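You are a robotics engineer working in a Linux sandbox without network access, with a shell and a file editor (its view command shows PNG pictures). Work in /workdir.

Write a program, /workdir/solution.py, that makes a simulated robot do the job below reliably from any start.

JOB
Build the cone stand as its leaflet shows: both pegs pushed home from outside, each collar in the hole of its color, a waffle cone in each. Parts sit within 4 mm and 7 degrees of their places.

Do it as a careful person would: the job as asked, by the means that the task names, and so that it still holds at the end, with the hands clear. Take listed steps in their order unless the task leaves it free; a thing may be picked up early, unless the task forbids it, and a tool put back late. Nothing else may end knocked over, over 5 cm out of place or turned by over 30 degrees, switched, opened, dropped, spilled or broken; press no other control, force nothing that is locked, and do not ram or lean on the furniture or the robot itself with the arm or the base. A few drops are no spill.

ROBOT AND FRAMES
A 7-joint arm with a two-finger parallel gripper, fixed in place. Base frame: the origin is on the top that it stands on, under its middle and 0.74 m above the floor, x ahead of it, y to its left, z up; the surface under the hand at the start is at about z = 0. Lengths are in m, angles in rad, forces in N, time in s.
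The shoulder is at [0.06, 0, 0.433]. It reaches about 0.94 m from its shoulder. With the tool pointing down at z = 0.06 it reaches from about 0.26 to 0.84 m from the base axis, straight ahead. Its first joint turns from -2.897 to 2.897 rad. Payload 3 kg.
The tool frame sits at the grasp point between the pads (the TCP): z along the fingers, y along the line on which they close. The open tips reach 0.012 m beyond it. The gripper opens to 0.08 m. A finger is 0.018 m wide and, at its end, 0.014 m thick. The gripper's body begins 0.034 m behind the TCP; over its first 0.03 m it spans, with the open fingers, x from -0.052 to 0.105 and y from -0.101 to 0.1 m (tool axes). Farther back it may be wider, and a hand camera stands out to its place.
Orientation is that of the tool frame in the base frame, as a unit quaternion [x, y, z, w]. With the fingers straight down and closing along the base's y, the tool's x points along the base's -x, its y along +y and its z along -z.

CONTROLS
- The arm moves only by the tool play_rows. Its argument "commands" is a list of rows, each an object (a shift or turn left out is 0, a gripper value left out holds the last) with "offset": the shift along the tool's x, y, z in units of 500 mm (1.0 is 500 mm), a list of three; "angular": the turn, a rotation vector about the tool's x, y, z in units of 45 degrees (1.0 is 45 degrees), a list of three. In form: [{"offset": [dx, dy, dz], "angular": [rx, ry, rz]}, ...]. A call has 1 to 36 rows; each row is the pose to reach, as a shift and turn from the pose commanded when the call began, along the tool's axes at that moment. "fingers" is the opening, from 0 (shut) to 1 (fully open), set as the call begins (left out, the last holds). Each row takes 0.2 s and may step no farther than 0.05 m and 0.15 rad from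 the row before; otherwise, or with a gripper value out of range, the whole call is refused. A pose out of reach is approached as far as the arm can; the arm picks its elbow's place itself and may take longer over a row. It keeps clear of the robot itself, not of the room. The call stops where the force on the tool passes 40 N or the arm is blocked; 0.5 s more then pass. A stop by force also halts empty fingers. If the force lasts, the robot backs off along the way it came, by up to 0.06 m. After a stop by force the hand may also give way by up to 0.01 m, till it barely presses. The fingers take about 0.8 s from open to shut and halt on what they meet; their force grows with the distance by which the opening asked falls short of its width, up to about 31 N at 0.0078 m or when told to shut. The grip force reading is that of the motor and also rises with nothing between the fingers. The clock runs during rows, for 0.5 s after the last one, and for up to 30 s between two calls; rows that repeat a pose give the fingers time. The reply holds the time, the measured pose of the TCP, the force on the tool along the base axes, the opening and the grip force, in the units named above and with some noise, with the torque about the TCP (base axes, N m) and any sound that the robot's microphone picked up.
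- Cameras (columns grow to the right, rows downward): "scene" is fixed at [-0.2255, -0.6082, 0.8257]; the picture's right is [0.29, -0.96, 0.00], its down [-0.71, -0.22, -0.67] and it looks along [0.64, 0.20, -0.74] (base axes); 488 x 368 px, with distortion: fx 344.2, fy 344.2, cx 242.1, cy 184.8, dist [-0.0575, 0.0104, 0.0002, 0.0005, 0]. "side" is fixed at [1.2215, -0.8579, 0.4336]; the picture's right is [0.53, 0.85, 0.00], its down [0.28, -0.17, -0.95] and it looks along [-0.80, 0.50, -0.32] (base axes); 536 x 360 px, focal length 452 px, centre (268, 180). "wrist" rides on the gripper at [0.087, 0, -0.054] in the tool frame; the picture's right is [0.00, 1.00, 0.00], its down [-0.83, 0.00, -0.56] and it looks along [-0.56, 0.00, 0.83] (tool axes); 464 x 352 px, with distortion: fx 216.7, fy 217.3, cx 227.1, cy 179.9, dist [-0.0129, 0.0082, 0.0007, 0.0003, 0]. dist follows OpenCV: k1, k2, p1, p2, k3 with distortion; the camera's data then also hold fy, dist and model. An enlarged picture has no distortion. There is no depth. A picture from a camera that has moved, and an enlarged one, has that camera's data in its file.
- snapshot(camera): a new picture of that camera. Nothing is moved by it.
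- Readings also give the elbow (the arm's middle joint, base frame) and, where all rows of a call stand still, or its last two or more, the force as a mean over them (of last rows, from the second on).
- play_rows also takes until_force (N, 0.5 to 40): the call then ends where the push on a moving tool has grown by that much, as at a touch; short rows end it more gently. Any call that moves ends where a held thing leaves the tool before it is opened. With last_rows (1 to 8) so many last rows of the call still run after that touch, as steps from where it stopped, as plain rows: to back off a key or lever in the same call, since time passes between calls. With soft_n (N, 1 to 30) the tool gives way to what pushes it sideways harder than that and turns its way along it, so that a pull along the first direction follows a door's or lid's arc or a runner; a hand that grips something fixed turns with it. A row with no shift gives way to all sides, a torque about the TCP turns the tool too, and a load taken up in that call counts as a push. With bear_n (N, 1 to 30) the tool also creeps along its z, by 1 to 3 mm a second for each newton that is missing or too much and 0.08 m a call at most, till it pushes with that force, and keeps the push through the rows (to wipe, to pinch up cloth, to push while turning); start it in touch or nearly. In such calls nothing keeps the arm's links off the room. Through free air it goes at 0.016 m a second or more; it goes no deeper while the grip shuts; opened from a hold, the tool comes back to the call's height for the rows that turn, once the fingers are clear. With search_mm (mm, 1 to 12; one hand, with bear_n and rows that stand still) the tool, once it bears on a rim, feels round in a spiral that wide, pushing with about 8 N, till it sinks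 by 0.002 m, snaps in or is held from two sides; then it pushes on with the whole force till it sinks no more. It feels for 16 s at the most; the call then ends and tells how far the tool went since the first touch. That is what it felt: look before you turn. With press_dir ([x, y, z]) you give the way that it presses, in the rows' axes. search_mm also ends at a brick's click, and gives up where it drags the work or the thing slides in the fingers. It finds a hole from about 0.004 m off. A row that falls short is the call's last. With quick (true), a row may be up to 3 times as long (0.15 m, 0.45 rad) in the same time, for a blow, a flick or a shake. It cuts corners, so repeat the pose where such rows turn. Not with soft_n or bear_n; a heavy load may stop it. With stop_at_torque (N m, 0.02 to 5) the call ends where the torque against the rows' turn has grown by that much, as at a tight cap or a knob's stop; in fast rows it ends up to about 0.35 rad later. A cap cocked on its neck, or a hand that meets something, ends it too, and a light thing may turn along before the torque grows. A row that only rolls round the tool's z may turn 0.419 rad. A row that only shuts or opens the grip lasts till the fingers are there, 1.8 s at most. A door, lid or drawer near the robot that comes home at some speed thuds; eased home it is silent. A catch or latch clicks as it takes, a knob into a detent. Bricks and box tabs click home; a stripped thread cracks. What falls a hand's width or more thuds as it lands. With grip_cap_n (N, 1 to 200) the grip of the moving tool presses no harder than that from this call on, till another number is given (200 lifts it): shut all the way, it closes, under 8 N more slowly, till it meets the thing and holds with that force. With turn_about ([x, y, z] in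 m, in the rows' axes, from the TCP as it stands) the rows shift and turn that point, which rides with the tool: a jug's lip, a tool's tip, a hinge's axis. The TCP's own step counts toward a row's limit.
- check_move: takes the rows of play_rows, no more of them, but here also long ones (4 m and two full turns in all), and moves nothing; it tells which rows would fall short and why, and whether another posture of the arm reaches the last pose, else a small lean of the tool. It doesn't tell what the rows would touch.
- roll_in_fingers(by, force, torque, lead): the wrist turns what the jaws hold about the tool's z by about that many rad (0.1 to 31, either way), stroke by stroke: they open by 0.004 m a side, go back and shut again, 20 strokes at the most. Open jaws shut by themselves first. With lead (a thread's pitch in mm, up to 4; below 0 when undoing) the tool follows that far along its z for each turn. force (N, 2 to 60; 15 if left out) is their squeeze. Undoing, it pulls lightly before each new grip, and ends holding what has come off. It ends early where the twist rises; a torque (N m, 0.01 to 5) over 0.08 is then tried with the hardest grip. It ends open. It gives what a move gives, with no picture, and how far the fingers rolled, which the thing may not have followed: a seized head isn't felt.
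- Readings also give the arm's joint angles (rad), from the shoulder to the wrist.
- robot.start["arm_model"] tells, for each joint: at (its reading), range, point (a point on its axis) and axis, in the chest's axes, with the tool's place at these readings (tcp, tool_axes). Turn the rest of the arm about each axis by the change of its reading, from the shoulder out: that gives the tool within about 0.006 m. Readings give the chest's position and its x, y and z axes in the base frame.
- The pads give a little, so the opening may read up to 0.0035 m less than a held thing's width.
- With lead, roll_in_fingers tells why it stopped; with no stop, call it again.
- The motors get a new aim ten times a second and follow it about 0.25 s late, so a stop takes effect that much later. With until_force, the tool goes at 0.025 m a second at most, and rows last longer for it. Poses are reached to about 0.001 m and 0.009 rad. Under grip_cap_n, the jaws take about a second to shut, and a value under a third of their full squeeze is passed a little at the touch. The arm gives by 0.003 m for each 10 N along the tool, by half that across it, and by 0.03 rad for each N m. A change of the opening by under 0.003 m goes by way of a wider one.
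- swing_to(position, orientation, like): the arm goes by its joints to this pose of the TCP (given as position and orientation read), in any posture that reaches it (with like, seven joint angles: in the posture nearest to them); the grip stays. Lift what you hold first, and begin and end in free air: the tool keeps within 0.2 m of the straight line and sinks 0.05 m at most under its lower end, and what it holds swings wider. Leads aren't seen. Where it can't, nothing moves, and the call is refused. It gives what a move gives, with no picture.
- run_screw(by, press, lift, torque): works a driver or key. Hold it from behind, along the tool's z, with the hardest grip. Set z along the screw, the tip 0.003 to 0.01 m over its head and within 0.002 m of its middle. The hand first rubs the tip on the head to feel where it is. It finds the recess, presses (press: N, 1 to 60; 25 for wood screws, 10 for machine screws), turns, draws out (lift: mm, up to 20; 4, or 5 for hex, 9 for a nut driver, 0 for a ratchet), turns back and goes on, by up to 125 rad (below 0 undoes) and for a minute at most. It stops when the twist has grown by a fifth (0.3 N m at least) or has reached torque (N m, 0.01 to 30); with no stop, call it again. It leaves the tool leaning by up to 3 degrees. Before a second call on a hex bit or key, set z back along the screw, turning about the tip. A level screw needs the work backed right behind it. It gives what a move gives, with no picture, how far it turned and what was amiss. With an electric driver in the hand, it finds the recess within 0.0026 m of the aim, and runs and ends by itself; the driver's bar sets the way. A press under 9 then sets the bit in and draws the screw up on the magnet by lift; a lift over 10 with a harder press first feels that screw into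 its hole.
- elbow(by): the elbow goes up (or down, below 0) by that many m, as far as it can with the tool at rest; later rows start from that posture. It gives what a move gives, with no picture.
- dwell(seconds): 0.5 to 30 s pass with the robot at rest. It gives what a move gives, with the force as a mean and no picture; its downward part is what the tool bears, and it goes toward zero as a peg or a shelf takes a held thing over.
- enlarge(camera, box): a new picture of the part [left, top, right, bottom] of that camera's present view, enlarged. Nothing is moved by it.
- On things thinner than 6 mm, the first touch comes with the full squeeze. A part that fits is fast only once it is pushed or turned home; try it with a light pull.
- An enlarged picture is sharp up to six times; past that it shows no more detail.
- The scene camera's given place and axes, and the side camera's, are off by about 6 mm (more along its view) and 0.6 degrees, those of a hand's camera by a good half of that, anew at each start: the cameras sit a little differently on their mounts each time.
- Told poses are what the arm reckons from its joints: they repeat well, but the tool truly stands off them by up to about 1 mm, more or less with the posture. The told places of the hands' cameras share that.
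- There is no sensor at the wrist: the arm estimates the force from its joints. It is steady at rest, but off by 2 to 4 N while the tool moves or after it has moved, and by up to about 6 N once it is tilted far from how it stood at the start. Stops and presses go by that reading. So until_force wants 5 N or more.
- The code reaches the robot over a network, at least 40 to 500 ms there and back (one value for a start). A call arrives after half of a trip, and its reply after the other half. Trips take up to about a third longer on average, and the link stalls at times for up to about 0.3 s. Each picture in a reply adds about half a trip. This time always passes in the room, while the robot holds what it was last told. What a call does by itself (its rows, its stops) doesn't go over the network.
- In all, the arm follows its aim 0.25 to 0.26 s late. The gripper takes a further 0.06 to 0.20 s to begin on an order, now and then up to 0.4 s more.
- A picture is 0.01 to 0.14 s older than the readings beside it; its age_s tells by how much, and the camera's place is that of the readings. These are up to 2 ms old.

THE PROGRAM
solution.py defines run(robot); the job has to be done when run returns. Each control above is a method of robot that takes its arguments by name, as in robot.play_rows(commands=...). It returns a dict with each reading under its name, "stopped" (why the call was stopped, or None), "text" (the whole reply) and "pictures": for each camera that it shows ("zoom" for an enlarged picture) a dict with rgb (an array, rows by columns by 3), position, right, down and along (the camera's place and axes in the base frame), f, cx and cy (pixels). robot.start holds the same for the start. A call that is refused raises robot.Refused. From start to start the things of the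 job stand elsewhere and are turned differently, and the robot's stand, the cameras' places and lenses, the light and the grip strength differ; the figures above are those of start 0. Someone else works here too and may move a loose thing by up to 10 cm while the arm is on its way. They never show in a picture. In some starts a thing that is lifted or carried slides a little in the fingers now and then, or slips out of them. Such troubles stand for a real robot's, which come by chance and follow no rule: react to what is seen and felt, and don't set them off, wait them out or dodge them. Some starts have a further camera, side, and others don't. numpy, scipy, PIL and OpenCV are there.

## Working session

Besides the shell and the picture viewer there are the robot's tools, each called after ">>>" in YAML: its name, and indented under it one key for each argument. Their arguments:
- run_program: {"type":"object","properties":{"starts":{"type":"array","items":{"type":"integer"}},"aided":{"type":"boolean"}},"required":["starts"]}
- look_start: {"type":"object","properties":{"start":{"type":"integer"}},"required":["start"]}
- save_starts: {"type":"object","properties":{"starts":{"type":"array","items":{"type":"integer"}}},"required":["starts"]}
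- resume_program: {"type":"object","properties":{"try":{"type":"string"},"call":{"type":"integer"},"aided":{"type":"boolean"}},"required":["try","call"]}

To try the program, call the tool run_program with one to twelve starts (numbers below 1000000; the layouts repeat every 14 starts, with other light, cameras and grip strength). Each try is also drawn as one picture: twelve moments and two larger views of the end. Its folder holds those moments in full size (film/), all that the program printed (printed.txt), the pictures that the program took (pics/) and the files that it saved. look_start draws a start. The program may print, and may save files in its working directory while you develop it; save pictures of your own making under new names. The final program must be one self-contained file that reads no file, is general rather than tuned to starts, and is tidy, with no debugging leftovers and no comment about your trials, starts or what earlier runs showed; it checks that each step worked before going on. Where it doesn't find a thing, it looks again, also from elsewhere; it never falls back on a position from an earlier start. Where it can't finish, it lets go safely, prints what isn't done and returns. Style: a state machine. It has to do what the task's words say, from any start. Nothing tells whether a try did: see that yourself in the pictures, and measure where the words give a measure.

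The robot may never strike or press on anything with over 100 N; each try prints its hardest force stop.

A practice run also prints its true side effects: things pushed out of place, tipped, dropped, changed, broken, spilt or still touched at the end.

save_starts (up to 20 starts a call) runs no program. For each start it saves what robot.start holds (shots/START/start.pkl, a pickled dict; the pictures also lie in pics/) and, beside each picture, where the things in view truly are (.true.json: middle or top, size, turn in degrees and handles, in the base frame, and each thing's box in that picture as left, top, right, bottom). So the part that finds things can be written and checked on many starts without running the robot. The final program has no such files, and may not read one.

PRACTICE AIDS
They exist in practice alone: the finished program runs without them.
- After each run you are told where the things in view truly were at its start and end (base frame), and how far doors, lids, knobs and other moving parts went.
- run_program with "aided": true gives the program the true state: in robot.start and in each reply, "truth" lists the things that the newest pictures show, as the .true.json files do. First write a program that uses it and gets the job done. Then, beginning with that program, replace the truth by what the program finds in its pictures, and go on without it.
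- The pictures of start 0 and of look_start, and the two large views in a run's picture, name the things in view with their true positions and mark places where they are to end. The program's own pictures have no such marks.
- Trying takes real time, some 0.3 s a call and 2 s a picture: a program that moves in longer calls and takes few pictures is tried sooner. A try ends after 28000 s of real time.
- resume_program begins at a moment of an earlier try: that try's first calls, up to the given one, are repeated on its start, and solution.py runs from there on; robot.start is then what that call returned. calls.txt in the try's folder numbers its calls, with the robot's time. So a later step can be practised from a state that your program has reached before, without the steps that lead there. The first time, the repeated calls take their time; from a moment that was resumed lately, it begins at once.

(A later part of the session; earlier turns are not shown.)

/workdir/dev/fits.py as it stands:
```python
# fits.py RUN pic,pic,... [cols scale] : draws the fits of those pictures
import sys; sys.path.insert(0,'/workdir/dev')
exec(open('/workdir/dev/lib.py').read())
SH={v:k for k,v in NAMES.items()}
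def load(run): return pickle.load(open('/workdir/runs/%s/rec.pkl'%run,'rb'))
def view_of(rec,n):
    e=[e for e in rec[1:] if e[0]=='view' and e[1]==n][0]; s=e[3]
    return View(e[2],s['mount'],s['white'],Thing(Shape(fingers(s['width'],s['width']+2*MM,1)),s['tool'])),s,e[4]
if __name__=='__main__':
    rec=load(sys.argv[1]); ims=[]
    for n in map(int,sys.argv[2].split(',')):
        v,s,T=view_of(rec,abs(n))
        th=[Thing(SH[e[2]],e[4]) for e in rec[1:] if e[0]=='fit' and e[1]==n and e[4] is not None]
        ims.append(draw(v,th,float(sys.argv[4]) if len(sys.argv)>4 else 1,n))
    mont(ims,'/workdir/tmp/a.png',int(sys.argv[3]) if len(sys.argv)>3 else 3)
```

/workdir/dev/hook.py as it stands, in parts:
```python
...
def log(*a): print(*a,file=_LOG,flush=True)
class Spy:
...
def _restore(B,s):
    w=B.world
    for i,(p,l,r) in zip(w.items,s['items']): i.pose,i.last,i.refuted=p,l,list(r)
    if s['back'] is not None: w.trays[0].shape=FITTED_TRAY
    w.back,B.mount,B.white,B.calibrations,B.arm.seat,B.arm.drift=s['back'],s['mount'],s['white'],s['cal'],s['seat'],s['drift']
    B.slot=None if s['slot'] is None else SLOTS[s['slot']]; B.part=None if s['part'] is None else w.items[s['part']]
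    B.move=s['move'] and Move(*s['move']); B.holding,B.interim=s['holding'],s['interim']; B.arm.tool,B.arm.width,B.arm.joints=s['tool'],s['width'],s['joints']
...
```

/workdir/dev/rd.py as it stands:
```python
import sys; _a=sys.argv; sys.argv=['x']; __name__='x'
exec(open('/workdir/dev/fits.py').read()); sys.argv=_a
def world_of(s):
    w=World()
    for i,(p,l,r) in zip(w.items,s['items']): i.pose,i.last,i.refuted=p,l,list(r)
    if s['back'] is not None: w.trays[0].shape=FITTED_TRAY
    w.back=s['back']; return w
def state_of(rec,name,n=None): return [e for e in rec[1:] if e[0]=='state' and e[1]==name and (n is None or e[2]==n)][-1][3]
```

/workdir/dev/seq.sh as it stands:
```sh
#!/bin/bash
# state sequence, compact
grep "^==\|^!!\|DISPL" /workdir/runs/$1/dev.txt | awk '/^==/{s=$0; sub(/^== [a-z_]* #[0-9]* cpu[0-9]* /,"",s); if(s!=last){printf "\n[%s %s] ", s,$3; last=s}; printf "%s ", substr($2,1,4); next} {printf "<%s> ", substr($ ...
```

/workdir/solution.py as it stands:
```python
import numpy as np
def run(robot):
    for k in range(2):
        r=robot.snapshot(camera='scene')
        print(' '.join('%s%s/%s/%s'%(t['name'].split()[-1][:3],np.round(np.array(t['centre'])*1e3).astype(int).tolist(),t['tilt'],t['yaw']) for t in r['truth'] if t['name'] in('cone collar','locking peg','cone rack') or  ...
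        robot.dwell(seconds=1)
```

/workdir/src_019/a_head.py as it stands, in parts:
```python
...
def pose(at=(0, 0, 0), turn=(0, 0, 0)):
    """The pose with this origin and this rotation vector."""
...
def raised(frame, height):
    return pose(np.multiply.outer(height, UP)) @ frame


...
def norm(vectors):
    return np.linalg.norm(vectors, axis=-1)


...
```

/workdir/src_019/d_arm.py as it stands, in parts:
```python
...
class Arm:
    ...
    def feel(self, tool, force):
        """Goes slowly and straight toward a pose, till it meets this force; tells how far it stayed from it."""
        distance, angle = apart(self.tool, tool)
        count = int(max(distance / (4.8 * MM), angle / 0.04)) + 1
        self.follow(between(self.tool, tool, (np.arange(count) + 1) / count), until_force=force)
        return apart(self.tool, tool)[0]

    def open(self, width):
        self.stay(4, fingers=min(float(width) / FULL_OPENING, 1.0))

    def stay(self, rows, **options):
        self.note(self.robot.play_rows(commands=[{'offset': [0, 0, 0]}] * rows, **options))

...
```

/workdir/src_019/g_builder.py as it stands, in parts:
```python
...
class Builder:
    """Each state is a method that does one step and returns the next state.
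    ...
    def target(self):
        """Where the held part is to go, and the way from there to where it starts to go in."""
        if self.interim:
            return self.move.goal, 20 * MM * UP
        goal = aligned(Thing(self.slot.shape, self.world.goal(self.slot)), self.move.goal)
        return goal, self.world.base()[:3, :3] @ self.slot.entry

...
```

>>> resume_program:
  try: "019_start24"
  call: 388
  aided: true

```text
start 24: the program ran to its end; ended at 1100 s after 4 calls; force stops 0; side effects: none; picture: runs/022_start24/film.png
truly, at the start (base frame, m): slate foot middle [0.408, -0.335, 0.012], turned -5.0 degrees; drip dish middle [0.047, -0.322, 0.021], turned 0.0 degrees; upright middle [0.007, -0.232, 0.076], turned 0.0 degrees; locking peg middle [0.009, -0.482, 0.019], turned 0.0 degrees; drip dish middle [0.047, -0.407, 0.021], turned 0.0 degrees; upright middle [0.062, -0.232, 0.076], turned 0.0 degrees; locking peg middle [0.075, -0.482, 0.019], turned 180.0 degrees; cone rack middle [0.172, -0.343, 0.022], turned 90.0 degrees; cone collar middle [0.654, -0.467, 0.019], turned 0.0 degrees; waffle cone middle [0.748, -0.467, 0.07], turned 0.0 degrees; cone collar middle [0.654, -0.383, 0.019], turned 0.0 degrees; waffle cone middle [0.748, -0.383, 0.07], turned 0.0 degrees; cone collar middle [0.654, -0.299, 0.019], turned 0.0 degrees; waffle cone middle [0.748, -0.299, 0.07], turned 0.0 degrees; cone collar middle [0.654, -0.215, 0.019], turned 0.0 degrees; waffle cone middle [0.748, -0.215, 0.07], turned 0.0 degrees
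truly, at the end (base frame, m): slate foot middle [0.408, -0.335, 0.012], turned -5.0 degrees; drip dish middle [0.345, -0.331, 0.027], turned 176.0 degrees; upright middle [0.547, -0.346, 0.071], turned -5.0 degrees; locking peg middle [0.552, -0.347, 0.123], turned 175.0 degrees; drip dish middle [0.47, -0.34, 0.027], turned 175.0 degrees; upright middle [0.268, -0.324, 0.071], turned -4.0 degrees; locking peg middle [0.262, -0.325, 0.123], turned 1.0 degrees; cone rack middle [0.408, -0.335, 0.11], turned -4.0 degrees; cone collar middle [0.376, -0.332, 0.115], turned -4.0 degrees; waffle cone middle [0.748, -0.467, 0.07], turned 0.0 degrees; cone collar middle [0.5, -0.35, 0.119], turned -8.0 degrees; waffle cone middle [0.376, -0.332, 0.103], turned 77.0 degrees; cone collar middle [0.315, -0.327, 0.115], turned 3.0 degrees; waffle cone middle [0.315, -0.327, 0.103], turned 119.0 degrees; cone collar middle [0.421, -0.336, 0.123], turned 102.0 degrees; waffle cone middle [0.748, -0.215, 0.07], turned 0.0 degrees
peg[552,-347,123]/0/175.0 peg[262,-325,123]/0/1.0 rac[408,-335,110]/0/-4.0 col[376,-332,115]/0/-4.0 col[500,-350,119]/16/-8.0 con[376,-332,103]/180/77.0 col[315,-327,115]/0/3.0 con[315,-327,103]/180/119.0 col[421,-336,123]/33/102.0
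peg[552,-347,123]/0/175.0 peg[262,-325,123]/0/1.0 rac[408,-335,110]/0/-4.0 col[376,-332,115]/0/-4.0 col[500,-350,119]/16/-8.0 con[376,-332,103]/180/77.0 col[315,-327,115]/0/3.0 con[315,-327,103]/180/119.0 col[421,-336,123]/33/102.0
```

```bash
cd /workdir; cat > dev/exp1.py <<'EOF'

def run(robot):
    R=Spy(robot)
    rec=pickle.load(open('/workdir/runs/%s/rec.pkl'%RESUME[0],'rb')); R.start=rec[0]; R.n=RESUME[1]
    resumed=[e for e in rec[1:] if e[0]=='state' and e[2]==RESUME[1] and (len(RESUME)<3 or e[1]==RESUME[2])][0]
    B=Builder(R); _restore(B,resumed[3]); B.arm.reading=pose(-B.arm.drift)@B.arm.tool; arm=B.arm
    def snap():
        r=robot.snapshot(camera='scene'); T=r['truth']
        S=np.array([[*np.array(t['centre'])*1e3,t['yaw'],t['tilt']] for t in T if t['name'] in('cone collar','locking peg')])
        C=min((t for t in T if t['name']=='waffle cone'),key=lambda t:norm(np.array(t['centre'])[:2]-(0.379,-0.334)))
        return S,np.array(C['centre'])*1e3
    seat=B.target()[0]@B.move.grasp; rng=np.random.default_rng(1)
    S0,_=snap(); out={}
    for k in range(CYCLES):
        mode=MODES[k%len(MODES)]
        off=pose(np.r_[rng.uniform(-1,1,2)*MM,0])
        arm.feel(off@raised(seat,mode*MM),6)
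        S1,C1=snap()
        arm.open(B.move.width+SPARE)
        S2,C2=snap()
        def d(a,b): return int(np.abs((a-b)[:,3]).sum()) if a.shape==b.shape else -1
        out.setdefault(mode,[]).append('%d/%d/%d'%(d(S0,S1),d(S1,S2),round(C1[2]-C2[2])))
        log(k,mode,C1,C2,S2.ravel())
        S0=S2
        arm.feel(seat,6)
        arm.stay(6,fingers=0.0,grip_cap_n=6)
        arm.feel(raised(seat,15*MM),10)
        if S2[:,4].max()>5: print('popped at',k,mode); 
        if S2[:,4].max()>5 and STOP: break
    for m in out: print(m,' '.join(out[m]))
EOF
(cat src/*.py dev/hook.py dev/exp1.py; echo "RESUME=('019_start24',386,'insert'); CYCLES=60; MODES=(3,0,8); STOP=1") > solution.py; python3 -m py_compile solution.py
```

```text
(no output)
```

>>> resume_program:
  try: "019_start24"
  call: 386
  aided: true

```text
start 24: the program ran to its end; ended at 1335 s after 155 calls; force stops 0; side effects: cones cone is still touched; picture: runs/023_start24/film.png
truly, at the start (base frame, m): slate foot middle [0.408, -0.335, 0.012], turned -5.0 degrees; drip dish middle [0.047, -0.322, 0.021], turned 0.0 degrees; upright middle [0.007, -0.232, 0.076], turned 0.0 degrees; locking peg middle [0.009, -0.482, 0.019], turned 0.0 degrees; drip dish middle [0.047, -0.407, 0.021], turned 0.0 degrees; upright middle [0.062, -0.232, 0.076], turned 0.0 degrees; locking peg middle [0.075, -0.482, 0.019], turned 180.0 degrees; cone rack middle [0.172, -0.343, 0.022], turned 90.0 degrees; cone collar middle [0.654, -0.467, 0.019], turned 0.0 degrees; waffle cone middle [0.748, -0.467, 0.07], turned 0.0 degrees; cone collar middle [0.654, -0.383, 0.019], turned 0.0 degrees; waffle cone middle [0.748, -0.383, 0.07], turned 0.0 degrees; cone collar middle [0.654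, -0.299, 0.019], turned 0.0 degrees; waffle cone middle [0.748, -0.299, 0.07], turned 0.0 degrees; cone collar middle [0.654, -0.215, 0.019], turned 0.0 degrees; waffle cone middle [0.748, -0.215, 0.07], turned 0.0 degrees
truly, at the end (base frame, m): slate foot middle [0.408, -0.335, 0.012], turned -5.0 degrees; drip dish middle [0.345, -0.331, 0.027], turned 176.0 degrees; upright middle [0.548, -0.346, 0.071], turned -5.0 degrees; locking peg middle [0.559, -0.347, 0.123], turned 174.0 degrees; drip dish middle [0.47, -0.34, 0.027], turned 175.0 degrees; upright middle [0.268, -0.324, 0.071], turned -4.0 degrees; locking peg middle [0.222, -0.387, 0.008], turned 102.0 degrees; cone rack middle [0.408, -0.335, 0.11], turned -5.0 degrees; cone collar middle [0.377, -0.331, 0.115], turned 22.0 degrees; waffle cone middle [0.748, -0.467, 0.07], turned 0.0 degrees; cone collar middle [0.5, -0.342, 0.115], turned -4.0 degrees; waffle cone middle [0.376, -0.331, 0.117], turned 39.0 degrees; cone collar middle [0.315, -0.328, 0.115], turned 18.0 degrees; waffle cone middle [0.315, -0.328, 0.103], turned 134.0 degrees; cone collar middle [0.439, -0.337, 0.115], turned -4.0 degrees; waffle cone middle [0.748, -0.215, 0.07], turned 0.0 degrees
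popped at 21 3
3 1/0/3 0/61/3 68/0/5 3/0/4 0/0/2 0/0/3 1/0/3 190/0/3
0 7/0/0 2/0/0 2/0/0 1/0/0 0/0/0 1/0/0 29/0/1
8 0/0/7 1/0/8 1/0/8 0/1/9 0/0/7 0/0/8 0/0/9
```

```bash
cd /workdir; grep -v "^   #" runs/023_start24/dev.txt | cut -c1-260 | head -40; grep "^   #" runs/023_start24/dev.txt | cut -c1-130 | sed -n 1,40p
```

```text
0 3 [ 379. -334.  105.] [ 379. -334.  102.] [ 552. -347.  123.  176.    0.  264. -324.  123.   -7.    0.  379. -334.  115.   -6.    0.  500. -343.  115.  -10.    0.  316. -328.  115.    6.    0.  440. -337.  115.  107.    0.]
1 0 [ 378. -334.  103.] [ 378. -334.  103.] [ 555. -347.  123.  177.    0.  264. -324.  123.   -9.    0.  378. -334.  115.   -6.    0.  501. -343.  115.  -13.    0.  315. -328.  115.    6.    0.  439. -337.  115.  108.    0.]
2 8 [ 378. -334.  110.] [ 378. -333.  103.] [ 555. -347.  123.  177.    0.  264. -324.  123.   -9.    0.  378. -334.  115.   -6.    0.  501. -343.  115.  -13.    0.  315. -328.  115.    6.    0.  439. -337.  115.  108.    0.]
3 3 [ 379. -333.  106.] [ 378. -332.  103.] [ 553. -347.  123.  175.    0.  260. -323.  123.   -4.    0.  378. -332.  115.   -4.    0.  500. -343.  115.  -15.    0.  315. -326.  115.   -5.    0.  440. -338.  115.   69.    0.]
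4 0 [ 378. -334.  103.] [ 378. -333.  103.] [ 553. -347.  123.  177.    0.  260. -323.  123.   -4.    0.  378. -333.  115.   -4.    0.  500. -343.  115.  -15.    0.  315. -327.  115.   -5.    0.  440. -337.  115.   69.    0.]
5 8 [ 378. -333.  111.] [ 378. -332.  103.] [ 553. -347.  123.  177.    0.  260. -323.  123.   -4.    0.  378. -332.  115.   -4.    0.  501. -343.  115.  -15.    0.  315. -327.  115.   -5.    0.  440. -337.  115.   70.    0.]
6 3 [ 375. -335.  108.] [ 376. -333.  103.] [ 555. -347.  123.  177.    0.  252. -325.  123.    5.    0.  376. -333.  115.   18.    0.  500. -343.  115.   -6.    0.  315. -328.  115.   -9.    0.  439. -338.  115.   46.    0.]
7 0 [ 377. -333.  102.] [ 377. -333.  102.] [ 555. -347.  123.  177.    0.  252. -325.  123.    6.    0.  377. -333.  115.   17.    0.  500. -343.  115.   -6.    0.  315. -328.  115.   -9.    0.  439. -338.  115.   46.    0.]
8 8 [ 377. -333.  110.] [ 377. -332.  102.] [ 555. -347.  123.  177.    0.  252. -325.  123.    6.    0.  377. -332.  115.   18.    0.  500. -343.  115.   -6.    0.  315. -328.  115.   -9.    0.  439. -338.  115.   46.    0.]
9 3 [ 377. -334.  106.] [ 377. -333.  102.] [ 555. -347.  123.  177.    0.  252. -326.  123.    8.    3.  377. -333.  115.   17.    0.  500. -342.  115.   -6.    0.  315. -328.  115.   -9.    0.  439. -338.  115.   46.    0.]
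10 0 [ 378. -333.  102.] [ 378. -333.  102.] [ 555. -347.  123.  177.    0.  252. -326.  123.    8.    3.  378. -333.  115.   18.    0.  500. -342.  115.   -6.    0.  315. -328.  115.   -9.    0.  439. -338.  115.   46.    0.]
11 8 [ 378. -332.  111.] [ 378. -333.  102.] [ 556. -347.  123.  177.    0.  252. -326.  123.    8.    3.  378. -333.  115.   17.    0.  500. -342.  115.   -6.    0.  315. -328.  115.   -9.    0.  439. -338.  115.   46.    0.]
12 3 [ 379. -332.  105.] [ 378. -333.  103.] [ 555. -347.  123.  177.    0.  251. -326.  123.    8.    3.  378. -333.  115.   17.    0.  500. -342.  115.   -6.    0.  315. -328.  115.   -9.    0.  439. -338.  115.   46.    0.]
13 0 [ 377. -333.  103.] [ 377. -333.  103.] [ 555. -347.  123.  177.    0.  251. -326.  123.    8.    3.  377. -333.  115.   17.    0.  500. -342.  115.   -6.    0.  315. -328.  115.   -9.    0.  439. -338.  115.   46.    0.]
14 8 [ 377. -332.  110.] [ 378. -333.  103.] [ 555. -347.  123.  177.    0.  251. -326.  123.    8.    3.  378. -333.  115.   17.    0.  500. -342.  115.   -6.    0.  315. -328.  115.   -9.    0.  439. -338.  115.   46.    0.]
15 3 [ 377. -333.  105.] [ 377. -332.  102.] [ 555. -347.  123.  177.    0.  251. -326.  123.    8.    3.  377. -332.  115.   17.    0.  500. -342.  115.   -6.    0.  315. -328.  115.   -9.    0.  439. -338.  115.   46.    0.]
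16 0 [ 378. -332.  103.] [ 377. -332.  103.] [ 555. -346.  123.  177.    0.  252. -325.  123.    8.    3.  377. -332.  115.   18.    0.  500. -342.  115.   -6.    0.  315. -328.  115.   -9.    0.  439. -338.  115.   46.    0.]
17 8 [ 377. -332.  110.] [ 377. -332.  102.] [ 555. -346.  123.  177.    0.  252. -325.  123.    8.    3.  377. -332.  115.   18.    0.  500. -342.  115.   -6.    0.  315. -328.  115.   -9.    0.  439. -338.  115.   46.    0.]
18 3 [ 377. -331.  105.] [ 376. -332.  102.] [ 555. -346.  123.  177.    0.  252. -325.  123.    8.    3.  376. -332.  115.   17.    0.  500. -342.  115.   -6.    0.  315. -328.  115.   -9.    0.  439. -338.  115.   46.    0.]
19 0 [ 376. -332.  104.] [ 376. -332.  103.] [ 557. -348.  123.  167.    0.  251. -325.  123.    6.    3.  377. -332.  115.   14.    0.  500. -341.  115.  -12.    0.  316. -326.  115.   -7.    0.  438. -338.  115.   40.    0.]
20 8 [ 377. -332.  111.] [ 377. -331.  102.] [ 557. -348.  123.  167.    0.  251. -325.  123.    6.    3.  377. -331.  115.   14.    0.  500. -341.  115.  -12.    0.  316. -326.  115.   -7.    0.  438. -338.  115.   40.    0.]
21 3 [ 376. -332.  106.] [ 377. -332.  103.] [ 559. -346.  123.  180.    0.  222. -387.    8.  102.   90.  377. -332.  115.   20.    0.  500. -343.  115.   -7.    0.  314. -328.  115.   18.    0.  439. -336.  115.   -5.    0.]
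   #387 t1094 20 until=6 [ 381.7 -336.7  159.3] F [-2.3 -2.2 -3.9] w49.5 q357 0.6 -0.3 1.2 -2.9  
   #388 t1096 4 finge=0.79 [ 381.7 -336.7  159.3] F [-2.7 -2.  -4.1] w63.5 q357 0.6 -0.3 1.2 -2.9  
   #389 t1098 2 until=6 [ 382.  -336.6  156. ] F [-2.5 -1.6 -2.8] w63.5 q357 0.6 -0.3 1.2 -2.9  
   #390 t1101 6 finge=0.00 grip_=6 [ 382.1 -336.6  156.9] F [-0.8 -0.7 -2.8] w49.7 q357 0.6 -0.3 1.2 -2.9  
   #391 t1103 5 until=10 [ 382.1 -337.   171.1] F [-2.4 -0.7 -5.5] w49.7 q357 0.6 -0.3 1.2 -2.9  
   #392 t1104 5 until=6 [ 381.9 -336.6  156.8] F [-1.6 -0.4  0.1] w49.7 q357 0.6 -0.3 1.2 -2.9  
   #393 t1107 4 finge=0.79 [ 381.8 -336.6  156.8] F [-1.8 -0.3 -2.1] w62.8 q357 0.6 -0.3 1.2 -2.9  
   #394 t1109 2 until=6 [ 381.8 -336.7  156.8] F [-1.5 -1.1 -1.7] w62.8 q357 0.6 -0.3 1.2 -2.9  
   #395 t1112 6 finge=0.00 grip_=6 [ 381.8 -336.7  156.8] F [-1.3 -1.2 -2. ] w49.2 q357 0.6 -0.3 1.2 -2.9  
   #396 t1114 5 until=10 [ 382.7 -336.6  171.8] F [-1.  -1.2 -3.9] w49.2 q357 0.6 -0.3 1.2 -2.9  
   #397 t1115 3 until=6 [ 381.9 -337.4  164.3] F [-0.5 -1.4 -3.5] w49.2 q357 0.6 -0.3 1.2 -2.9  
   #398 t1118 4 finge=0.79 [ 381.9 -337.4  164.4] F [-0.8 -1.3 -3.4] w63.3 q357 0.6 -0.3 1.2 -2.9  
   #399 t1120 3 until=6 [ 382.3 -336.8  156.4] F [-2.6  0.2 -2.1] w63.3 q357 0.5 -0.3 1.2 -2.9  
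   #400 t1123 6 finge=0.00 grip_=6 [ 382.2 -336.7  156.5] F [-2.9  0.  -1.7] w49.9 q357 0.5 -0.3 1.2 -2.9  
   #401 t1124 5 until=10 [ 382.  -336.8  171.7] F [-1.5 -2.2 -5.3] w49.9 q357 0.6 -0.3 1.2 -2.9  
   #402 t1126 4 until=6 [ 382.7 -336.9  159.4] F [-0.7 -2.5 -4.2] w49.9 q357 0.5 -0.3 1.2 -2.9  
   #403 t1128 4 finge=0.79 [ 382.7 -337.   159.4] F [-0.4 -1.7 -4.4] w62.8 q357 0.5 -0.3 1.2 -2.9  
   #404 t1130 2 until=6 [ 382.2 -337.3  157. ] F [-1.2 -0.3 -3.3] w62.8 q357 0.5 -0.3 1.2 -2.9  
   #405 t1133 6 finge=0.00 grip_=6 [ 382.2 -337.2  156.9] F [-1.1 -0.1 -3.6] w49.9 q357 0.5 -0.3 1.2 -2.9  
   #406 t1135 5 until=10 [ 382.1 -337.   171.7] F [-0.8 -2.5 -2.9] w49.9 q357 0.6 -0.3 1.2 -2.9  
   #407 t1137 5 until=6 [ 382.4 -337.9  157.3] F [-0.6 -0.4 -0.3] w49.9 q357 0.5 -0.3 1.2 -2.9  
   #408 t1140 4 finge=0.79 [ 382.4 -337.8  157. ] F [-1.  -0.1 -2.6] w63.0 q357 0.5 -0.3 1.2 -2.9  
   #409 t1141 2 until=6 [ 383.  -336.8  155.9] F [-1.3 -1.3 -3.4] w63.0 q357 0.5 -0.3 1.2 -2.9  
   #410 t1144 6 finge=0.00 grip_=6 [ 383.  -336.9  156. ] F [-1.4 -1.3 -3.5] w49.7 q357 0.5 -0.3 1.2 -2.9  
   #411 t1146 5 until=10 [ 381.9 -337.2  172.3] F [-2.3 -1.1 -3.4] w49.7 q357 0.6 -0.3 1.2 -2.9  
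   #412 t1148 3 until=6 [ 382.4 -337.1  164.6] F [-2.  -1.9 -2.6] w49.7 q357 0.6 -0.3 1.2 -2.9  
   #413 t1150 4 finge=0.79 [ 382.3 -337.1  164.7] F [-1.6 -2.2 -2.3] w62.8 q357 0.6 -0.3 1.2 -2.9  
   #414 t1152 3 until=6 [ 382.2 -337.   156.4] F [ 0.2 -2.1 -2.7] w62.8 q357 0.6 -0.3 1.2 -2.9  
   #415 t1156 6 finge=0.00 grip_=6 [ 382.3 -337.2  156.7] F [ 0.2 -1.5 -1.8] w49.5 q357 0.6 -0.3 1.2 -2.9  
   #416 t1158 5 until=10 [ 381.7 -336.   171.6] F [-1.  -1.2 -2.9] w47.4 q357 0.6 -0.3 1.2 -2.9  
   #417 t1160 4 until=6 [ 382.3 -336.7  159.2] F [-1.4 -1.6 -2.7] w47.4 q357 0.6 -0.3 1.2 -2.9  
   #418 t1162 4 finge=0.79 [ 382.3 -336.8  159.3] F [-1.3 -1.8 -2.5] w63.5 q357 0.6 -0.3 1.2 -2.9  
   #419 t1164 2 until=6 [ 382.2 -336.6  157.2] F [-1.7 -0.8 -1.5] w63.5 q357 0.6 -0.3 1.2 -2.9  
   #420 t1167 6 finge=0.00 grip_=6 [ 382.2 -336.6  157.1] F [-1.5 -0.7 -1.8] w48.1 q357 0.6 -0.3 1.2 -2.9  
   #421 t1169 5 until=10 [ 381.9 -336.7  171.8] F [-2.7 -2.3 -4.6] w48.1 q357 0.6 -0.3 1.2 -2.9  
   #422 t1170 5 until=6 [ 382.1 -337.1  156.8] F [-2.2 -0.9 -2.2] w48.1 q357 0.6 -0.3 1.2 -2.9  
   #423 t1173 4 finge=0.79 [ 382.1 -337.2  156.8] F [-1.5 -0.4 -3.3] w63.0 q357 0.6 -0.3 1.2 -2.9  
   #424 t1175 2 until=6 [ 382.1 -337.2  156.7] F [-1.6 -0.1 -3.7] w63.0 q357 0.6 -0.3 1.2 -2.9  
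   #425 t1178 6 finge=0.00 grip_=6 [ 382.  -337.3  156.7] F [-1.5  0.  -3.5] w48.3 q357 0.6 -0.3 1.2 -2.9  
   #426 t1180 5 until=10 [ 382.2 -336.8  171.6] F [-0.3 -2.6 -5.4] w48.3 q357 0.6 -0.3 1.2 -2.9  
```

```bash
cd /workdir; sed -n 1126,1175p runs/019_start13/dev.txt | grep -v "^   #" | cut -c1-170 | head -24; echo; awk '/^== choose #59/{p=1} p' runs/019_start12/dev.txt | head -75 | cut -c1-170; dev/seq.sh 019_start12 | grep "right dish"
```

```text
     in hand True sup 0.86 col 0.67 seen 1.02 d [-0.1 -0.   0.1] [ 0. -0. -0.] ERR [0.1 0.2 1.1] yaw 48.1 tilt 0.3/180
     blue True sup 0.68 col 0.88 seen 0.36 d [-0.1 -0.2 -0. ] 0.6 ERR [-0.6  0.1  0.2] yaw 8.6 tilt 14.5/16
== insert #501 cpu316 cone in the blue collar
== release #502 cpu316 cone in the blue collar
== check #504 cpu316 cone in the blue collar
   pic 163 #506 f311
   pic 164 #508 f327
     blue True sup 0.53 col 0.44 seen 0.30 d [ 2.7 -1.  -0.2] 0.6 ERR [ 0.1 -1.   0. ] yaw 7.1 tilt 14.0/15
     cone False  d [0. 0. 0.] 0.0 ERR [-1.8  0.3 -3.9] yaw 49.0 tilt 0.1/165
== search #508 cpu320 cone in the blue collar
   pic 165 #510 f243
   pic 166 #512 f252
     missing ['cone']
== search #512 cpu327 cone in the blue collar
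   pic 167 #514 f242
   pic 168 #516 f255
     missing ['cone']
== search #516 cpu334 cone in the blue collar
   pic 169 #518 f243
   pic 170 #520 f251
     ctray True sup 0.82 col 0.76 seen 0.70 d [ 0.6 -0.1 -0.2] 0.1 
     hint cone [ 550.4 -329.2   60.5] ERR [  7.9   9.6 -46.8] yaw -64.8 tilt 180.0/165
     missing ['cone']
   pic 171 #522 f314

== choose #59 cpu98 left dish
== plan #59 cpu98 right dish
   plan dish  w3 [  36.4 -405.2   32.9] tilt 0 cam 88 [ 565.9 -348.4   39.1] tilt -0 cam -99
== inspect #59 cpu99 right dish
   #60 t223 32 finge=0.21 [  36.8 -406.5  176.9] F [1.5 2.  1. ] w16.3 q357 -0.8 0.6 0.4 -0.5  
   #61 t224 elbow by=0.30 [  36.9 -406.6  177. ] F [1.8 0.1 0.7] w16.3 q357 -0.7 0.5 0.3 -0.4  out of reach, approached as far as the arm can: row 1
   pic 25 #62 f229
     ftray None sup 0.80 col 0.69 seen 0.18 d [0. 0. 0.] 0.0 
     dish True sup 0.69 col 0.48 seen 0.74 d [ 0.4  1.1 -0.1] 0.0 ERR [-0.3  0.  -0.5] yaw 0.1 tilt 0.0/0
     upright None sup 0.00 col 0.00 seen 0.00 d [0. 0. 0.] 0.0 ERR [-0.2  0.9 -0.3] yaw 0.4 tilt 0.0/0
     upright None sup 0.00 col 0.00 seen 0.00 d [0. 0. 0.] 0.0 ERR [-0.2  0.9 -0.4] yaw -0.0 tilt 0.0/0
     rack True sup 0.90 col 0.46 seen 0.43 d [ 0.1 -0.1 -0.1] 0.0 ERR [-0.3  0.5  0.3] yaw 0.0 tilt 0.0/0
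     peg True sup 0.65 col 0.64 seen 0.60 d [0.4 0.2 0. ] 0.0 ERR [-1.   0.6  0.1] yaw 1.5 tilt 0.0/0
     peg True sup 0.62 col 0.71 seen 0.75 d [0.3 0.1 0. ] 0.0 ERR [0.7 0.4 0.1] yaw -0.7 tilt 0.0/0
== pick #62 cpu101 right dish
   #63 t231 19 until=10 [  37.  -405.3   92.9] F [ 1.4  1.6 -0.1] w16.3 q357 -0.3 0.9 0.2 -0.7  
   pic 26 #64 f216
     ftray None sup 0.80 col 0.69 seen 0.18 d [0. 0. 0.] 0.0 
     dish True sup 0.79 col 0.48 seen 0.74 d [-0.3 -0.7 -0.2] 0.1 ERR [-0.6 -0.7 -0.6] yaw 0.2 tilt 0.1/0
     upright None sup 0.00 col 0.00 seen 0.00 d [0. 0. 0.] 0.0 ERR [-0.2  0.9 -0.3] yaw 0.4 tilt 0.0/0
     upright None sup 0.00 col 0.00 seen 0.00 d [0. 0. 0.] 0.0 ERR [-0.2  0.9 -0.4] yaw -0.0 tilt 0.0/0
     rack True sup 0.87 col 0.56 seen 0.15 d [ 0.3 -0.   0.1] 0.1 ERR [0.  0.5 0.4] yaw 0.1 tilt 0.0/0
     peg True sup 0.64 col 0.48 seen 0.39 d [-0.1 -0.4 -0. ] 0.0 ERR [-1.2  0.2  0.1] yaw 1.4 tilt 0.0/0
     peg True sup 0.68 col 0.57 seen 0.74 d [ 0.3 -0.4  0. ] 0.1 ERR [ 1.  -0.   0.1] yaw -0.6 tilt 0.0/0
   pic 27 #65 f406
     dish True sup 0.74 col 0.49 seen 0.74 d [-0.3 -0.3  0.2] 0.2 ERR [-0.9 -0.9 -0.5] yaw 0.1 tilt 0.0/0
   #66 t237 14 until=10 [  35.8 -405.7   32.9] F [ 0.7 -0.3  0.5] w16.3 q357 -0.0 1.0 0.0 -0.9  
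   #67 t239 6 finge=0.00 grip_=200 [  35.8 -405.7   32.8] F [ 0.7 -0.7  0.5] w0.0 q357 -0.0 1.0 0.0 -0.9  
!! TROUBLE the fingers did not close on the part for the right dish
== recover #67 cpu104 right dish
   #68 t241 4  [  35.8 -405.7   32.8] F [ 0.9 -0.3  0.2] w0.0 q357 -0.0 1.0 0.0 -0.9  
   #69 t244 11  [  36.2 -407.   220.1] F [0.1 1.  0.8] w0.0 q357 -0.9 0.1 0.4 -0.1  
== search #69 cpu104 right dish
   #70 t249 17 finge=1.00 [  61.1 -408.3  292.5] F [0.5 0.8 0.2] w80.0 q357 -0.8 -0.4 0.7 -1.2  
   #71 t249 elbow by=0.30 [  61.1 -408.4  292.4] F [0.8 0.6 0.4] w80.0 q357 -0.8 -0.4 0.7 -1.2  out of reach, approached as far as the arm can: row 1
     TRUTH drip dish [ 122. -362.   21.] yaw -6.0 tilt 0
   pic 28 #72 f244
   #73 t253 14 finge=1.00 [  86.6 -437.3  292.5] F [1.2 2.6 0.8] w80.0 q357 -1.1 -0.5 0.6 -2.6  
   #74 t254 elbow by=0.30 [  86.5 -437.2  292.7] F [1.2 1.8 0.5] w80.0 q357 -0.8 -0.3 0.5 -2.7  out of reach, approached as far as the arm can: row 1
   pic 29 #75 f250
     ftray True sup 0.69 col 0.67 seen 0.46 d [ 1.   0.3 -0.2] 0.1 
     found dish [ 122.3 -360.6   21. ]  ERR [0.7 0.3 0. ] yaw -0.1 tilt 180.0/0
     missing []
== search #75 cpu126 right dish
== choose #75 cpu126 right dish
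== plan #75 cpu126 right dish
   plan dish interim w54 [ 133.2 -361.8   33.9] tilt 40 cam 174 [ 135.3 -385.4   78.8] tilt -50 cam 180
== inspect #75 cpu131 right dish (interim)
   #76 t286 18 finge=0.85 [ 132.9 -362.9  181.2] F [ 1.8 -0.4  1.1] w67.8 q357 -1.2 0.1 0.7 -1.0  
   #77 t288 elbow by=0.30 [ 133.2 -363.   180.8] F [2.6 1.1 0.7] w67.8 q357 -0.3 -0.7 0.9 -0.4  out of reach, approached as far as the arm can: row 1
   pic 30 #78 f262
     ftray True sup 0.71 col 0.80 seen 0.30 d [-0.9 -0.3 -0.3] 0.1 
     dish True sup 0.95 col 0.85 seen 0.26 d [-0.8 -0.6  0.1] 0.4 ERR [-0.2 -0.3  0.1] yaw -0.4 tilt 180.0/0
     upright True sup 0.78 col 0.87 seen 0.50 d [0.2 0.5 0. ] 0.1 ERR [-0.   1.3 -0.3] yaw 0.3 tilt 0.0/0
     upright True sup 0.70 col 0.59 seen 0.48 d [0.4 0.3 0.1] 0.1 ERR [ 0.2  1.2 -0.3] yaw -0.1 tilt 0.1/0
     rack True sup 0.86 col 0.53 seen 0.47 d [-0.3 -0.2  0.2] 0.0 ERR [-0.3  0.3  0.5] yaw 0.1 tilt 0.0/0
     peg True sup 0.68 col 0.60 seen 0.71 d [ 0.4 -0.1  0. ] 0.1 ERR [-0.7  0.1  0.1] yaw 1.3 tilt 0.0/0
     peg True sup 0.54 col 0.65 seen 0.60 d [-0.3 -0.   0. ] 0.1 ERR [ 0.7 -0.   0.1] yaw -0.5 tilt 0.0/0
== pick #78 cpu132 right dish (interim)
   #79 t294 20 until=10 [ 133.1 -363.7   94.1] F [0.7 1.  0.9] w67.8 q357 -0.3 -0.7 0.7 -0.3  
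   pic 31 #80 f216
     ftray True sup 0.64 col 0.78 seen 0.24 d [-0.2  0.4  0.1] 0.0 
     dish True sup 0.96 col 0.92 seen 0.26 d [-0.4  0.4  0.2] 0.1 ERR [-0.6  0.2  0.3] yaw -0.3 tilt 180.0/0
     upright True sup 0.87 col 0.67 seen 0.19 d [-0.5  0.2 -0. ] 0.1 ERR [-0.5  1.5 -0.3] yaw 0.3 tilt 0.0/0
     upright True sup 0.93 col 0.70 seen 0.20 d [-0.3  0.4  0. ] 0.0 ERR [-0.1  1.6 -0.3] yaw -0.1 tilt 0.1/0
     rack True sup 0.76 col 0.61 seen 0.16 d [-0.3  0.1  0.1] 0.0 ERR [-0.6  0.4  0.6] yaw 0.1 tilt 0.0/0
     peg True sup 0.69 col 0.53 seen 0.75 d [-0.5  0.1  0. ] 0.2 ERR [-1.3  0.2  0.1] yaw 1.1 tilt 0.0/0
     peg True sup 0.60 col 0.56 seen 0.73 d [-0.5 -0.1  0. ] 0.1 ERR [ 0.2 -0.1  0.1] yaw -0.5 tilt 0.0/0
   pic 32 #81 f378
     dish True sup 0.90 col 0.91 seen 0.26 d [ 0.5  0.1 -0.1] 0.1 ERR [-0.1  0.3  0.2] yaw -0.5 tilt 180.0/0
   #82 t299 14 until=10 [ 132.9 -363.4   33.6] F [2.  0.8 0.9] w67.8 q357 -0.3 -0.7 0.6 -0.3  
   #83 t301 6 finge=0.00 grip_=200 [ 132.9 -363.4   33.7] F [2.  0.8 1.2] w53.4 q357 -0.3 -0.7 0.6 -0.3  
== lift #83 cpu133 right dish (interim)
   #84 t303 6 until=10 [ 132.9 -363.1   55.8] F [ 0.8  0.5 -1.4] w53.4 q357 -0.3 -0.7 0.6 -0.3  
== carry #84 cpu133 right dish (interim)
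[right dish #59] plan insp pick <!! TROUBLE the fingers did not close on the part for the rig> reco sear sear choo plan 
[right dish (interim) #75] insp pick lift carr alig inse rele chec sear sear sear choo plan 
[right dish #108] insp sear choo plan insp pick sear sear sear choo plan insp sear choo plan insp pick sear sear sear choo plan insp sear choo plan insp pick sear sear sear choo plan insp pick lift carr alig inse rele chec choo 
```

```bash
cd /workdir; cat dev/f2.py; awk '/^== carry #84/{p=1} p' runs/019_start12/dev.txt | grep -v "^   #\|ftray\|upright\|rack\|peg \|pic " | head -70 | cut -c1-150; python3 dev/fits.py 019_start12 28,29,31,32 4 0.65
```

```text
# replay all find() calls of runs on stored view pairs
exec(open('/workdir/dev/rd.py').read())
TN={'slate foot':'foot','drip dish':'dish','upright':'upright','locking peg':'peg','cone rack':'rack','waffle cone':'cone','cone collar':'collar'}
def terr(th,T,s):
    n='collar' if th.shape in COLLARS.values() else NAMES[th.shape]
    return min([norm(middle(th)-s['drift']-t['centre']) for t in T or () if TN.get(t['name'])==n] or [0.999])*1e3
def pairs(rec):
    cur=None
    for e in rec[1:]:
        if e[0]=='state':
            if cur and len(cur[1])==2: yield cur
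            cur=(e[3],[]) if e[1]=='search' else None
        elif e[0]=='view' and cur: cur[1].append(e[1])
if len(sys.argv)>1 and sys.argv[1][0]=='0':
  for run in sys.argv[1:]:
    rec=load(run)
    for st,pics in pairs(rec):
        w=world_of(st)
        if w.back is None and all(t.pose is not None for t in w.trays): w.chart()
        V=[view_of(rec,n) for n in pics]; views=[v[0] for v in V]; T=(V[0][2] or [])+(V[1][2] or []); s=V[0][1]
        items=w.trays if w.back is None else w.missing(); items=[i for i in items if i.pose is None]
        if w.back is not None and all(i.last is None for i in items) and len(items)>7: items=[i for i in items if i.shape in (CONE,*COLLARS.values())]
        t=time.time(); hints=w.find(views,items,False,0.47)
        out=[]
        for i in items:
            if i.pose is None: out.append(NAMES[i.shape]+':MISS'); continue
            w.single_out(views,i); out.append('%s:%.2f/%.0f'%(NAMES[i.shape][:4],np.mean([merit(judge([v],i)) for v in views]),terr(i,T,s) if i in w.parts else 0))
        hs=[]
        for h in hints[:4]:
            it=[i for i in items if i.shape is h.shape and i.pose is None]
            if it: w.single_out(views,it[0]); hs.append('%s:%s/%.0f'%(NAMES[h.shape],np.array([merit(judge([v],h)) for v in views]),terr(h,T,s)))
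        print(run[2:],pics,'%.0fs'%(time.time()-t),' '.join(out),'HINTS' if hs else '',' '.join(hs),flush=True)
== carry #84 cpu133 right dish (interim)
== align #87 cpu133 right dish (interim)
     TRUTH drip dish [ 149. -388.   97.] yaw -125.0 tilt 90
     in hand True sup 0.76 col 0.95 seen 0.16 d [ 0.4 -0.1  0.1] [-0.4  1.9  0.4] ERR [-0.6  0.6  0.1] yaw -84.2 tilt 91.6/90
     TRUTH drip dish [ 149. -387.   87.] yaw 165.0 tilt 92
     in hand True sup 0.72 col 0.96 seen 0.16 d [-0.  -0.1 -0.1] [-0. -0.  0.] ERR [-0.6  0.7 -0. ] yaw -11.7 tilt 90.2/92
== insert #91 cpu134 right dish (interim)
== release #92 cpu134 right dish (interim)
== check #94 cpu134 right dish (interim)
     TRUTH drip dish [ 214. -387.   37.] yaw 1.0 tilt 0
     dish False  d [0. 0. 0.] 0.0 ERR [-65.5   0.6  28.9] yaw 27.9 tilt 90.0/0
== search #95 cpu135 right dish (interim)
     hint dish [ 318.9 -368.6   56.2] ERR [-70.8 -46.7  29.2] yaw 87.4 tilt 90.0/0
     missing ['dish']
     hint dish [ 364.  -371.7   27.2] ERR [-25.7 -49.7   0.3] yaw -0.5 tilt 90.0/0
     hint dish [ 389.5 -327.8   45.5] ERR [-0.1 -5.9 18.5] yaw -0.5 tilt 90.0/0
     missing ['dish']
== search #103 cpu180 right dish (interim)
     found dish [ 214.9 -382.9   21. ]  ERR [  1.3   3.  -16. ] yaw -0.5 tilt 0.0/0
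     missing []
== search #108 cpu209 right dish (interim)
== choose #108 cpu209 right dish (interim)
== plan #108 cpu209 right dish (interim)
   plan dish  w3 [ 160.3 -383.4   33.2] tilt 0 cam 90 [ 565.9 -348.4   39.1] tilt -0 cam -99
== inspect #108 cpu210 right dish
     dish True sup 0.42 col 0.46 seen 0.63 d [-1.8 -8.1  0.2] 1.9 ERR [ -0.5  -5.  -15.8] yaw 1.4 tilt 0.0/0
== search #111 cpu212 right dish
== choose #111 cpu212 right dish
== plan #111 cpu212 right dish
   plan dish  w3 [ 158.6 -393.2   33.4] tilt -0 cam 92 [ 565.9 -348.4   39.1] tilt -0 cam -99
== inspect #111 cpu212 right dish
     dish True sup 0.47 col 0.49 seen 0.67 d [0.7 0.1 0.1] 0.4 ERR [  0.2  -4.9 -15.7] yaw 0.9 tilt 0.0/0
== pick #114 cpu214 right dish
     dish False sup 0.47 col 0.49 seen 0.67 d [0. 0. 0.] 0.0 ERR [  0.2  -4.9 -15.7] yaw 0.9 tilt 0.0/0
== search #116 cpu215 right dish
     missing ['dish']
== search #120 cpu245 right dish
     found dish [ 215.1 -381.8   21. ]  ERR [  1.5   4.1 -16. ] yaw -1.9 tilt 0.0/0
     missing []
== search #125 cpu270 right dish
== choose #125 cpu270 right dish
== plan #125 cpu270 right dish
   plan dish  w3 [ 160.6 -380.9   33.2] tilt 0 cam 89 [ 565.9 -348.4   39.1] tilt -0 cam -99
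== inspect #125 cpu270 right dish
     dish True sup 0.52 col 0.47 seen 0.64 d [-2.6 -9.8  0.3] 2.1 ERR [ -1.   -5.6 -15.7] yaw 0.2 tilt 0.0/0
== search #128 cpu272 right dish
== choose #128 cpu272 right dish
== plan #128 cpu272 right dish
   plan dish  w3 [ 158.  -392.7   33.5] tilt -0 cam 91 [ 565.9 -348.4   39.1] tilt -0 cam -99
== inspect #128 cpu272 right dish
     dish True sup 0.51 col 0.50 seen 0.67 d [1.1 0.6 0.1] 0.2 ERR [  0.   -5.  -15.6] yaw 0.1 tilt 0.0/0
== pick #131 cpu275 right dish
     dish False sup 0.51 col 0.50 seen 0.67 d [0. 0. 0.] 0.0 ERR [  0.   -5.  -15.6] yaw 0.1 tilt 0.0/0
== search #133 cpu276 right dish
     hint dish [ 381.4 -339.7    5.7] ERR [ -8.2 -17.7 -21.3] yaw -7.7 tilt 10.9/0
     missing ['dish']
     hint dish [ 384.8 -298.4   25.2] ERR [-4.8 23.5 -1.8] yaw 0.3 tilt 70.7/0
     missing ['dish']
== search #141 cpu320 right dish
     found dish [ 214.9 -382.8   21. ]  ERR [  1.3   3.2 -16. ] yaw -0.6 tilt 0.0/0
     missing []
== search #147 cpu346 right dish
== choose #147 cpu346 right dish
== plan #147 cpu346 right dish
   plan dish  w3 [ 160.3 -383.1   33.2] tilt 0 cam 90 [ 565.9 -348.4   39.1] tilt -0 cam -99
== inspect #147 cpu346 right dish
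     dish True sup 0.45 col 0.42 seen 0.63 d [ -1.6 -10.5   0.1] 0.2 ERR [ -0.4  -7.4 -15.9] yaw -0.8 tilt 0.0/0
== search #150 cpu349 right dish
== choose #150 cpu349 right dish
== plan #150 cpu349 right dish
```

View /workdir/tmp/a.png

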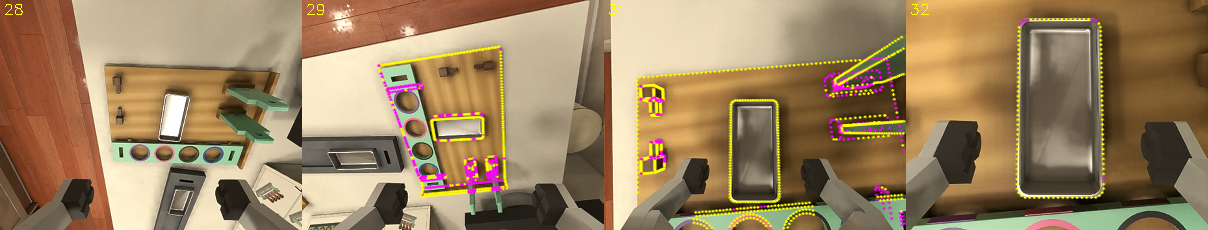

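```bash
cd /workdir; for s in 22 25; do dev/seq.sh 019_start$s | grep "TROU\|sear\|redi\|set_" | cut -c1-330; done; grep -B7 -A12 "TROUBLE" runs/019_start22/dev.txt | grep -v "pic \|ray " | cut -c1-150 | head -44
```

```text
sear sear cali sear sear sear cali sear sear sear choo 
[cone in the purple collar (interim) #292] insp pick lift carr alig redi set_ carr alig inse rele chec choo plan 
[cone in the black collar (interim) #383] insp pick lift <!! TROUBLE the part for the cone in the black collar did not> reco sear sear choo plan insp pick lift carr alig inse rele chec choo plan 
[cone in the blue collar (interim) #445] insp pick lift <!! TROUBLE the part for the cone in the blue collar did not > reco sear sear choo plan insp pick lift carr alig inse rele chec choo plan 
sear sear cali sear sear sear cali sear sear sear choo 
[right dish #68] plan insp pick lift carr <!! TROUBLE the arm was stopped (stopped in row 14: the held > reco sear sear sear sear choo plan insp pick lift carr alig inse rele chec choo 
[right peg #220] plan insp pick <!! TROUBLE the fingers did not close on the part for the rig> reco sear sear choo plan insp pick lift carr alig inse rele push chec choo 
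[cone in the pink collar #412] insp pick lift <!! TROUBLE the part for the cone in the pink collar did not > reco sear sear choo plan insp pick lift carr alig inse rele chec choo 
     cone True sup 0.87 col 0.84 seen 0.55 d [-0.   0.1  0.1] 0.0 ERR [-0.1  0.2 -0.7] yaw -4.1 tilt 179.9/0
   #390 t1114 14 until=10 [ 797.7 -215.1   86.9] F [-3.1  0.8  2.2] w38.9 q357 0.0 0.9 1.1 -2.1  
   #391 t1118 6 finge=0.00 grip_=6 [ 797.8 -215.2   87. ] F [-3.2  0.9  1.5] w26.0 q357 0.0 0.9 1.1 -2.1  
== lift #391 cpu207 cone in the black collar (interim)
   #392 t1120 6 until=10 [ 797.5 -214.8  109.5] F [-0.6  0.3  0.1] w17.4 q357 0.0 0.9 1.1 -2.1  
   #393 t1122 6 until=6 [ 797.9 -214.9  109.2] F [-1.1 -1.5  1.3] w17.4 q357 0.0 0.9 1.1 -2.1 STOP stopped in row 2: the force on the tool changed by 
   #394 t1124 4 finge=0.49 [ 797.9 -214.8  109.2] F [-1.1 -0.5  1.2] w39.2 q357 0.0 0.9 1.1 -2.1  
!! TROUBLE the part for the cone in the black collar did not come along
== recover #394 cpu207 cone in the black collar (interim)
   #395 t1125 4  [ 797.9 -214.8  109.2] F [-1.2 -0.3  0.7] w39.2 q357 0.0 0.9 1.1 -2.1  
   #396 t1128 8  [ 797.9 -215.3  219.1] F [-0.1 -0.5  1. ] w39.2 q357 0.0 0.8 1.2 -2.0  
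== search #396 cpu207 cone in the black collar (interim)
   #397 t1132 16 finge=1.00 [ 768.4 -214.   293.6] F [ 0.4  0.6 -0.1] w79.2 q357 -0.5 0.4 1.3 -0.5  
   #398 t1134 elbow by=0.30 [ 768.6 -213.9  293.6] F [-0.6  2.1  0.4] w79.2 q357 -0.4 0.3 1.3 -0.4  out of reach, approached as far as the arm can: ro
   #400 t1138 14 finge=1.00 [ 792.5 -244.1  292.8] F [0.2 1.6 0. ] w79.2 q357 -0.1 0.0 1.2 -1.7  
     found cone [ 797.5 -215.2   69.4] sup 0.87 col 0.80 seen 0.89 ERR [-0.1 -0.6 -0.8] yaw -2.8 tilt 179.9/0
     missing []
--
     cone True sup 0.93 col 0.82 seen 0.70 d [ 0.3 -0.  -0.1] 0.0 ERR [ 0.4 -0.6 -0.3] yaw -7.1 tilt 179.9/0
   #451 t1282 14 until=10 [ 794.8 -466.3   92.1] F [ 3.1  0.7 -2.1] w38.9 q357 -0.2 0.6 0.2 -0.4  
   #452 t1286 6 finge=0.00 grip_=6 [ 795.  -465.9   92. ] F [ 1.8 -0.7 -1.5] w24.4 q357 -0.2 0.6 0.2 -0.4  
== lift #452 cpu234 cone in the blue collar (interim)
   #453 t1288 6 until=10 [ 795.1 -465.4  114.4] F [ 3.2  1.4 -0.9] w14.0 q357 -0.2 0.6 0.2 -0.4  
   #454 t1290 6 until=6 [ 795.7 -465.9  114.1] F [ 3.2  0.1 -0.9] w14.3 q357 -0.2 0.6 0.2 -0.4 STOP stopped in row 3: the force on the tool changed by
   #455 t1292 4 finge=0.49 [ 794.7 -465.6  114.1] F [ 3.2  1.4 -1.1] w39.2 q357 -0.2 0.6 0.2 -0.4  
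!! TROUBLE the part for the cone in the blue collar did not come along
== recover #455 cpu234 cone in the blue collar (interim)
   #456 t1293 4  [ 794.7 -465.6  114.2] F [ 3.2  1.6 -0.9] w39.2 q357 -0.2 0.6 0.2 -0.4  
   #457 t1296 8  [ 795.5 -466.3  219.6] F [ 2.1  1.7 -1.8] w39.2 q357 -0.2 0.6 0.2 -0.4  
== search #457 cpu234 cone in the blue collar (interim)
   #458 t1300 11 finge=1.00 [ 728.6 -445.4  285.8] F [ 0.9  1.7 -1.7] w80.1 q357 -0.3 0.3 1.3 -0.4  
     TRUTH waffle cone [ 789. -461.   70.] yaw 2.0 tilt 0
   #460 t1305 19 finge=1.00 [ 791.5 -409.3  288.5] F [ 3.7  0.6 -2. ] w80.1 q357 -0.2 -0.2 1.0 -2.0  
     found cone [ 788.3 -460.6   69.3] sup 0.87 col 0.77 seen 0.73 ERR [-0.3 -1.  -0.9] yaw 1.0 tilt 180.0/0
     missing []
```

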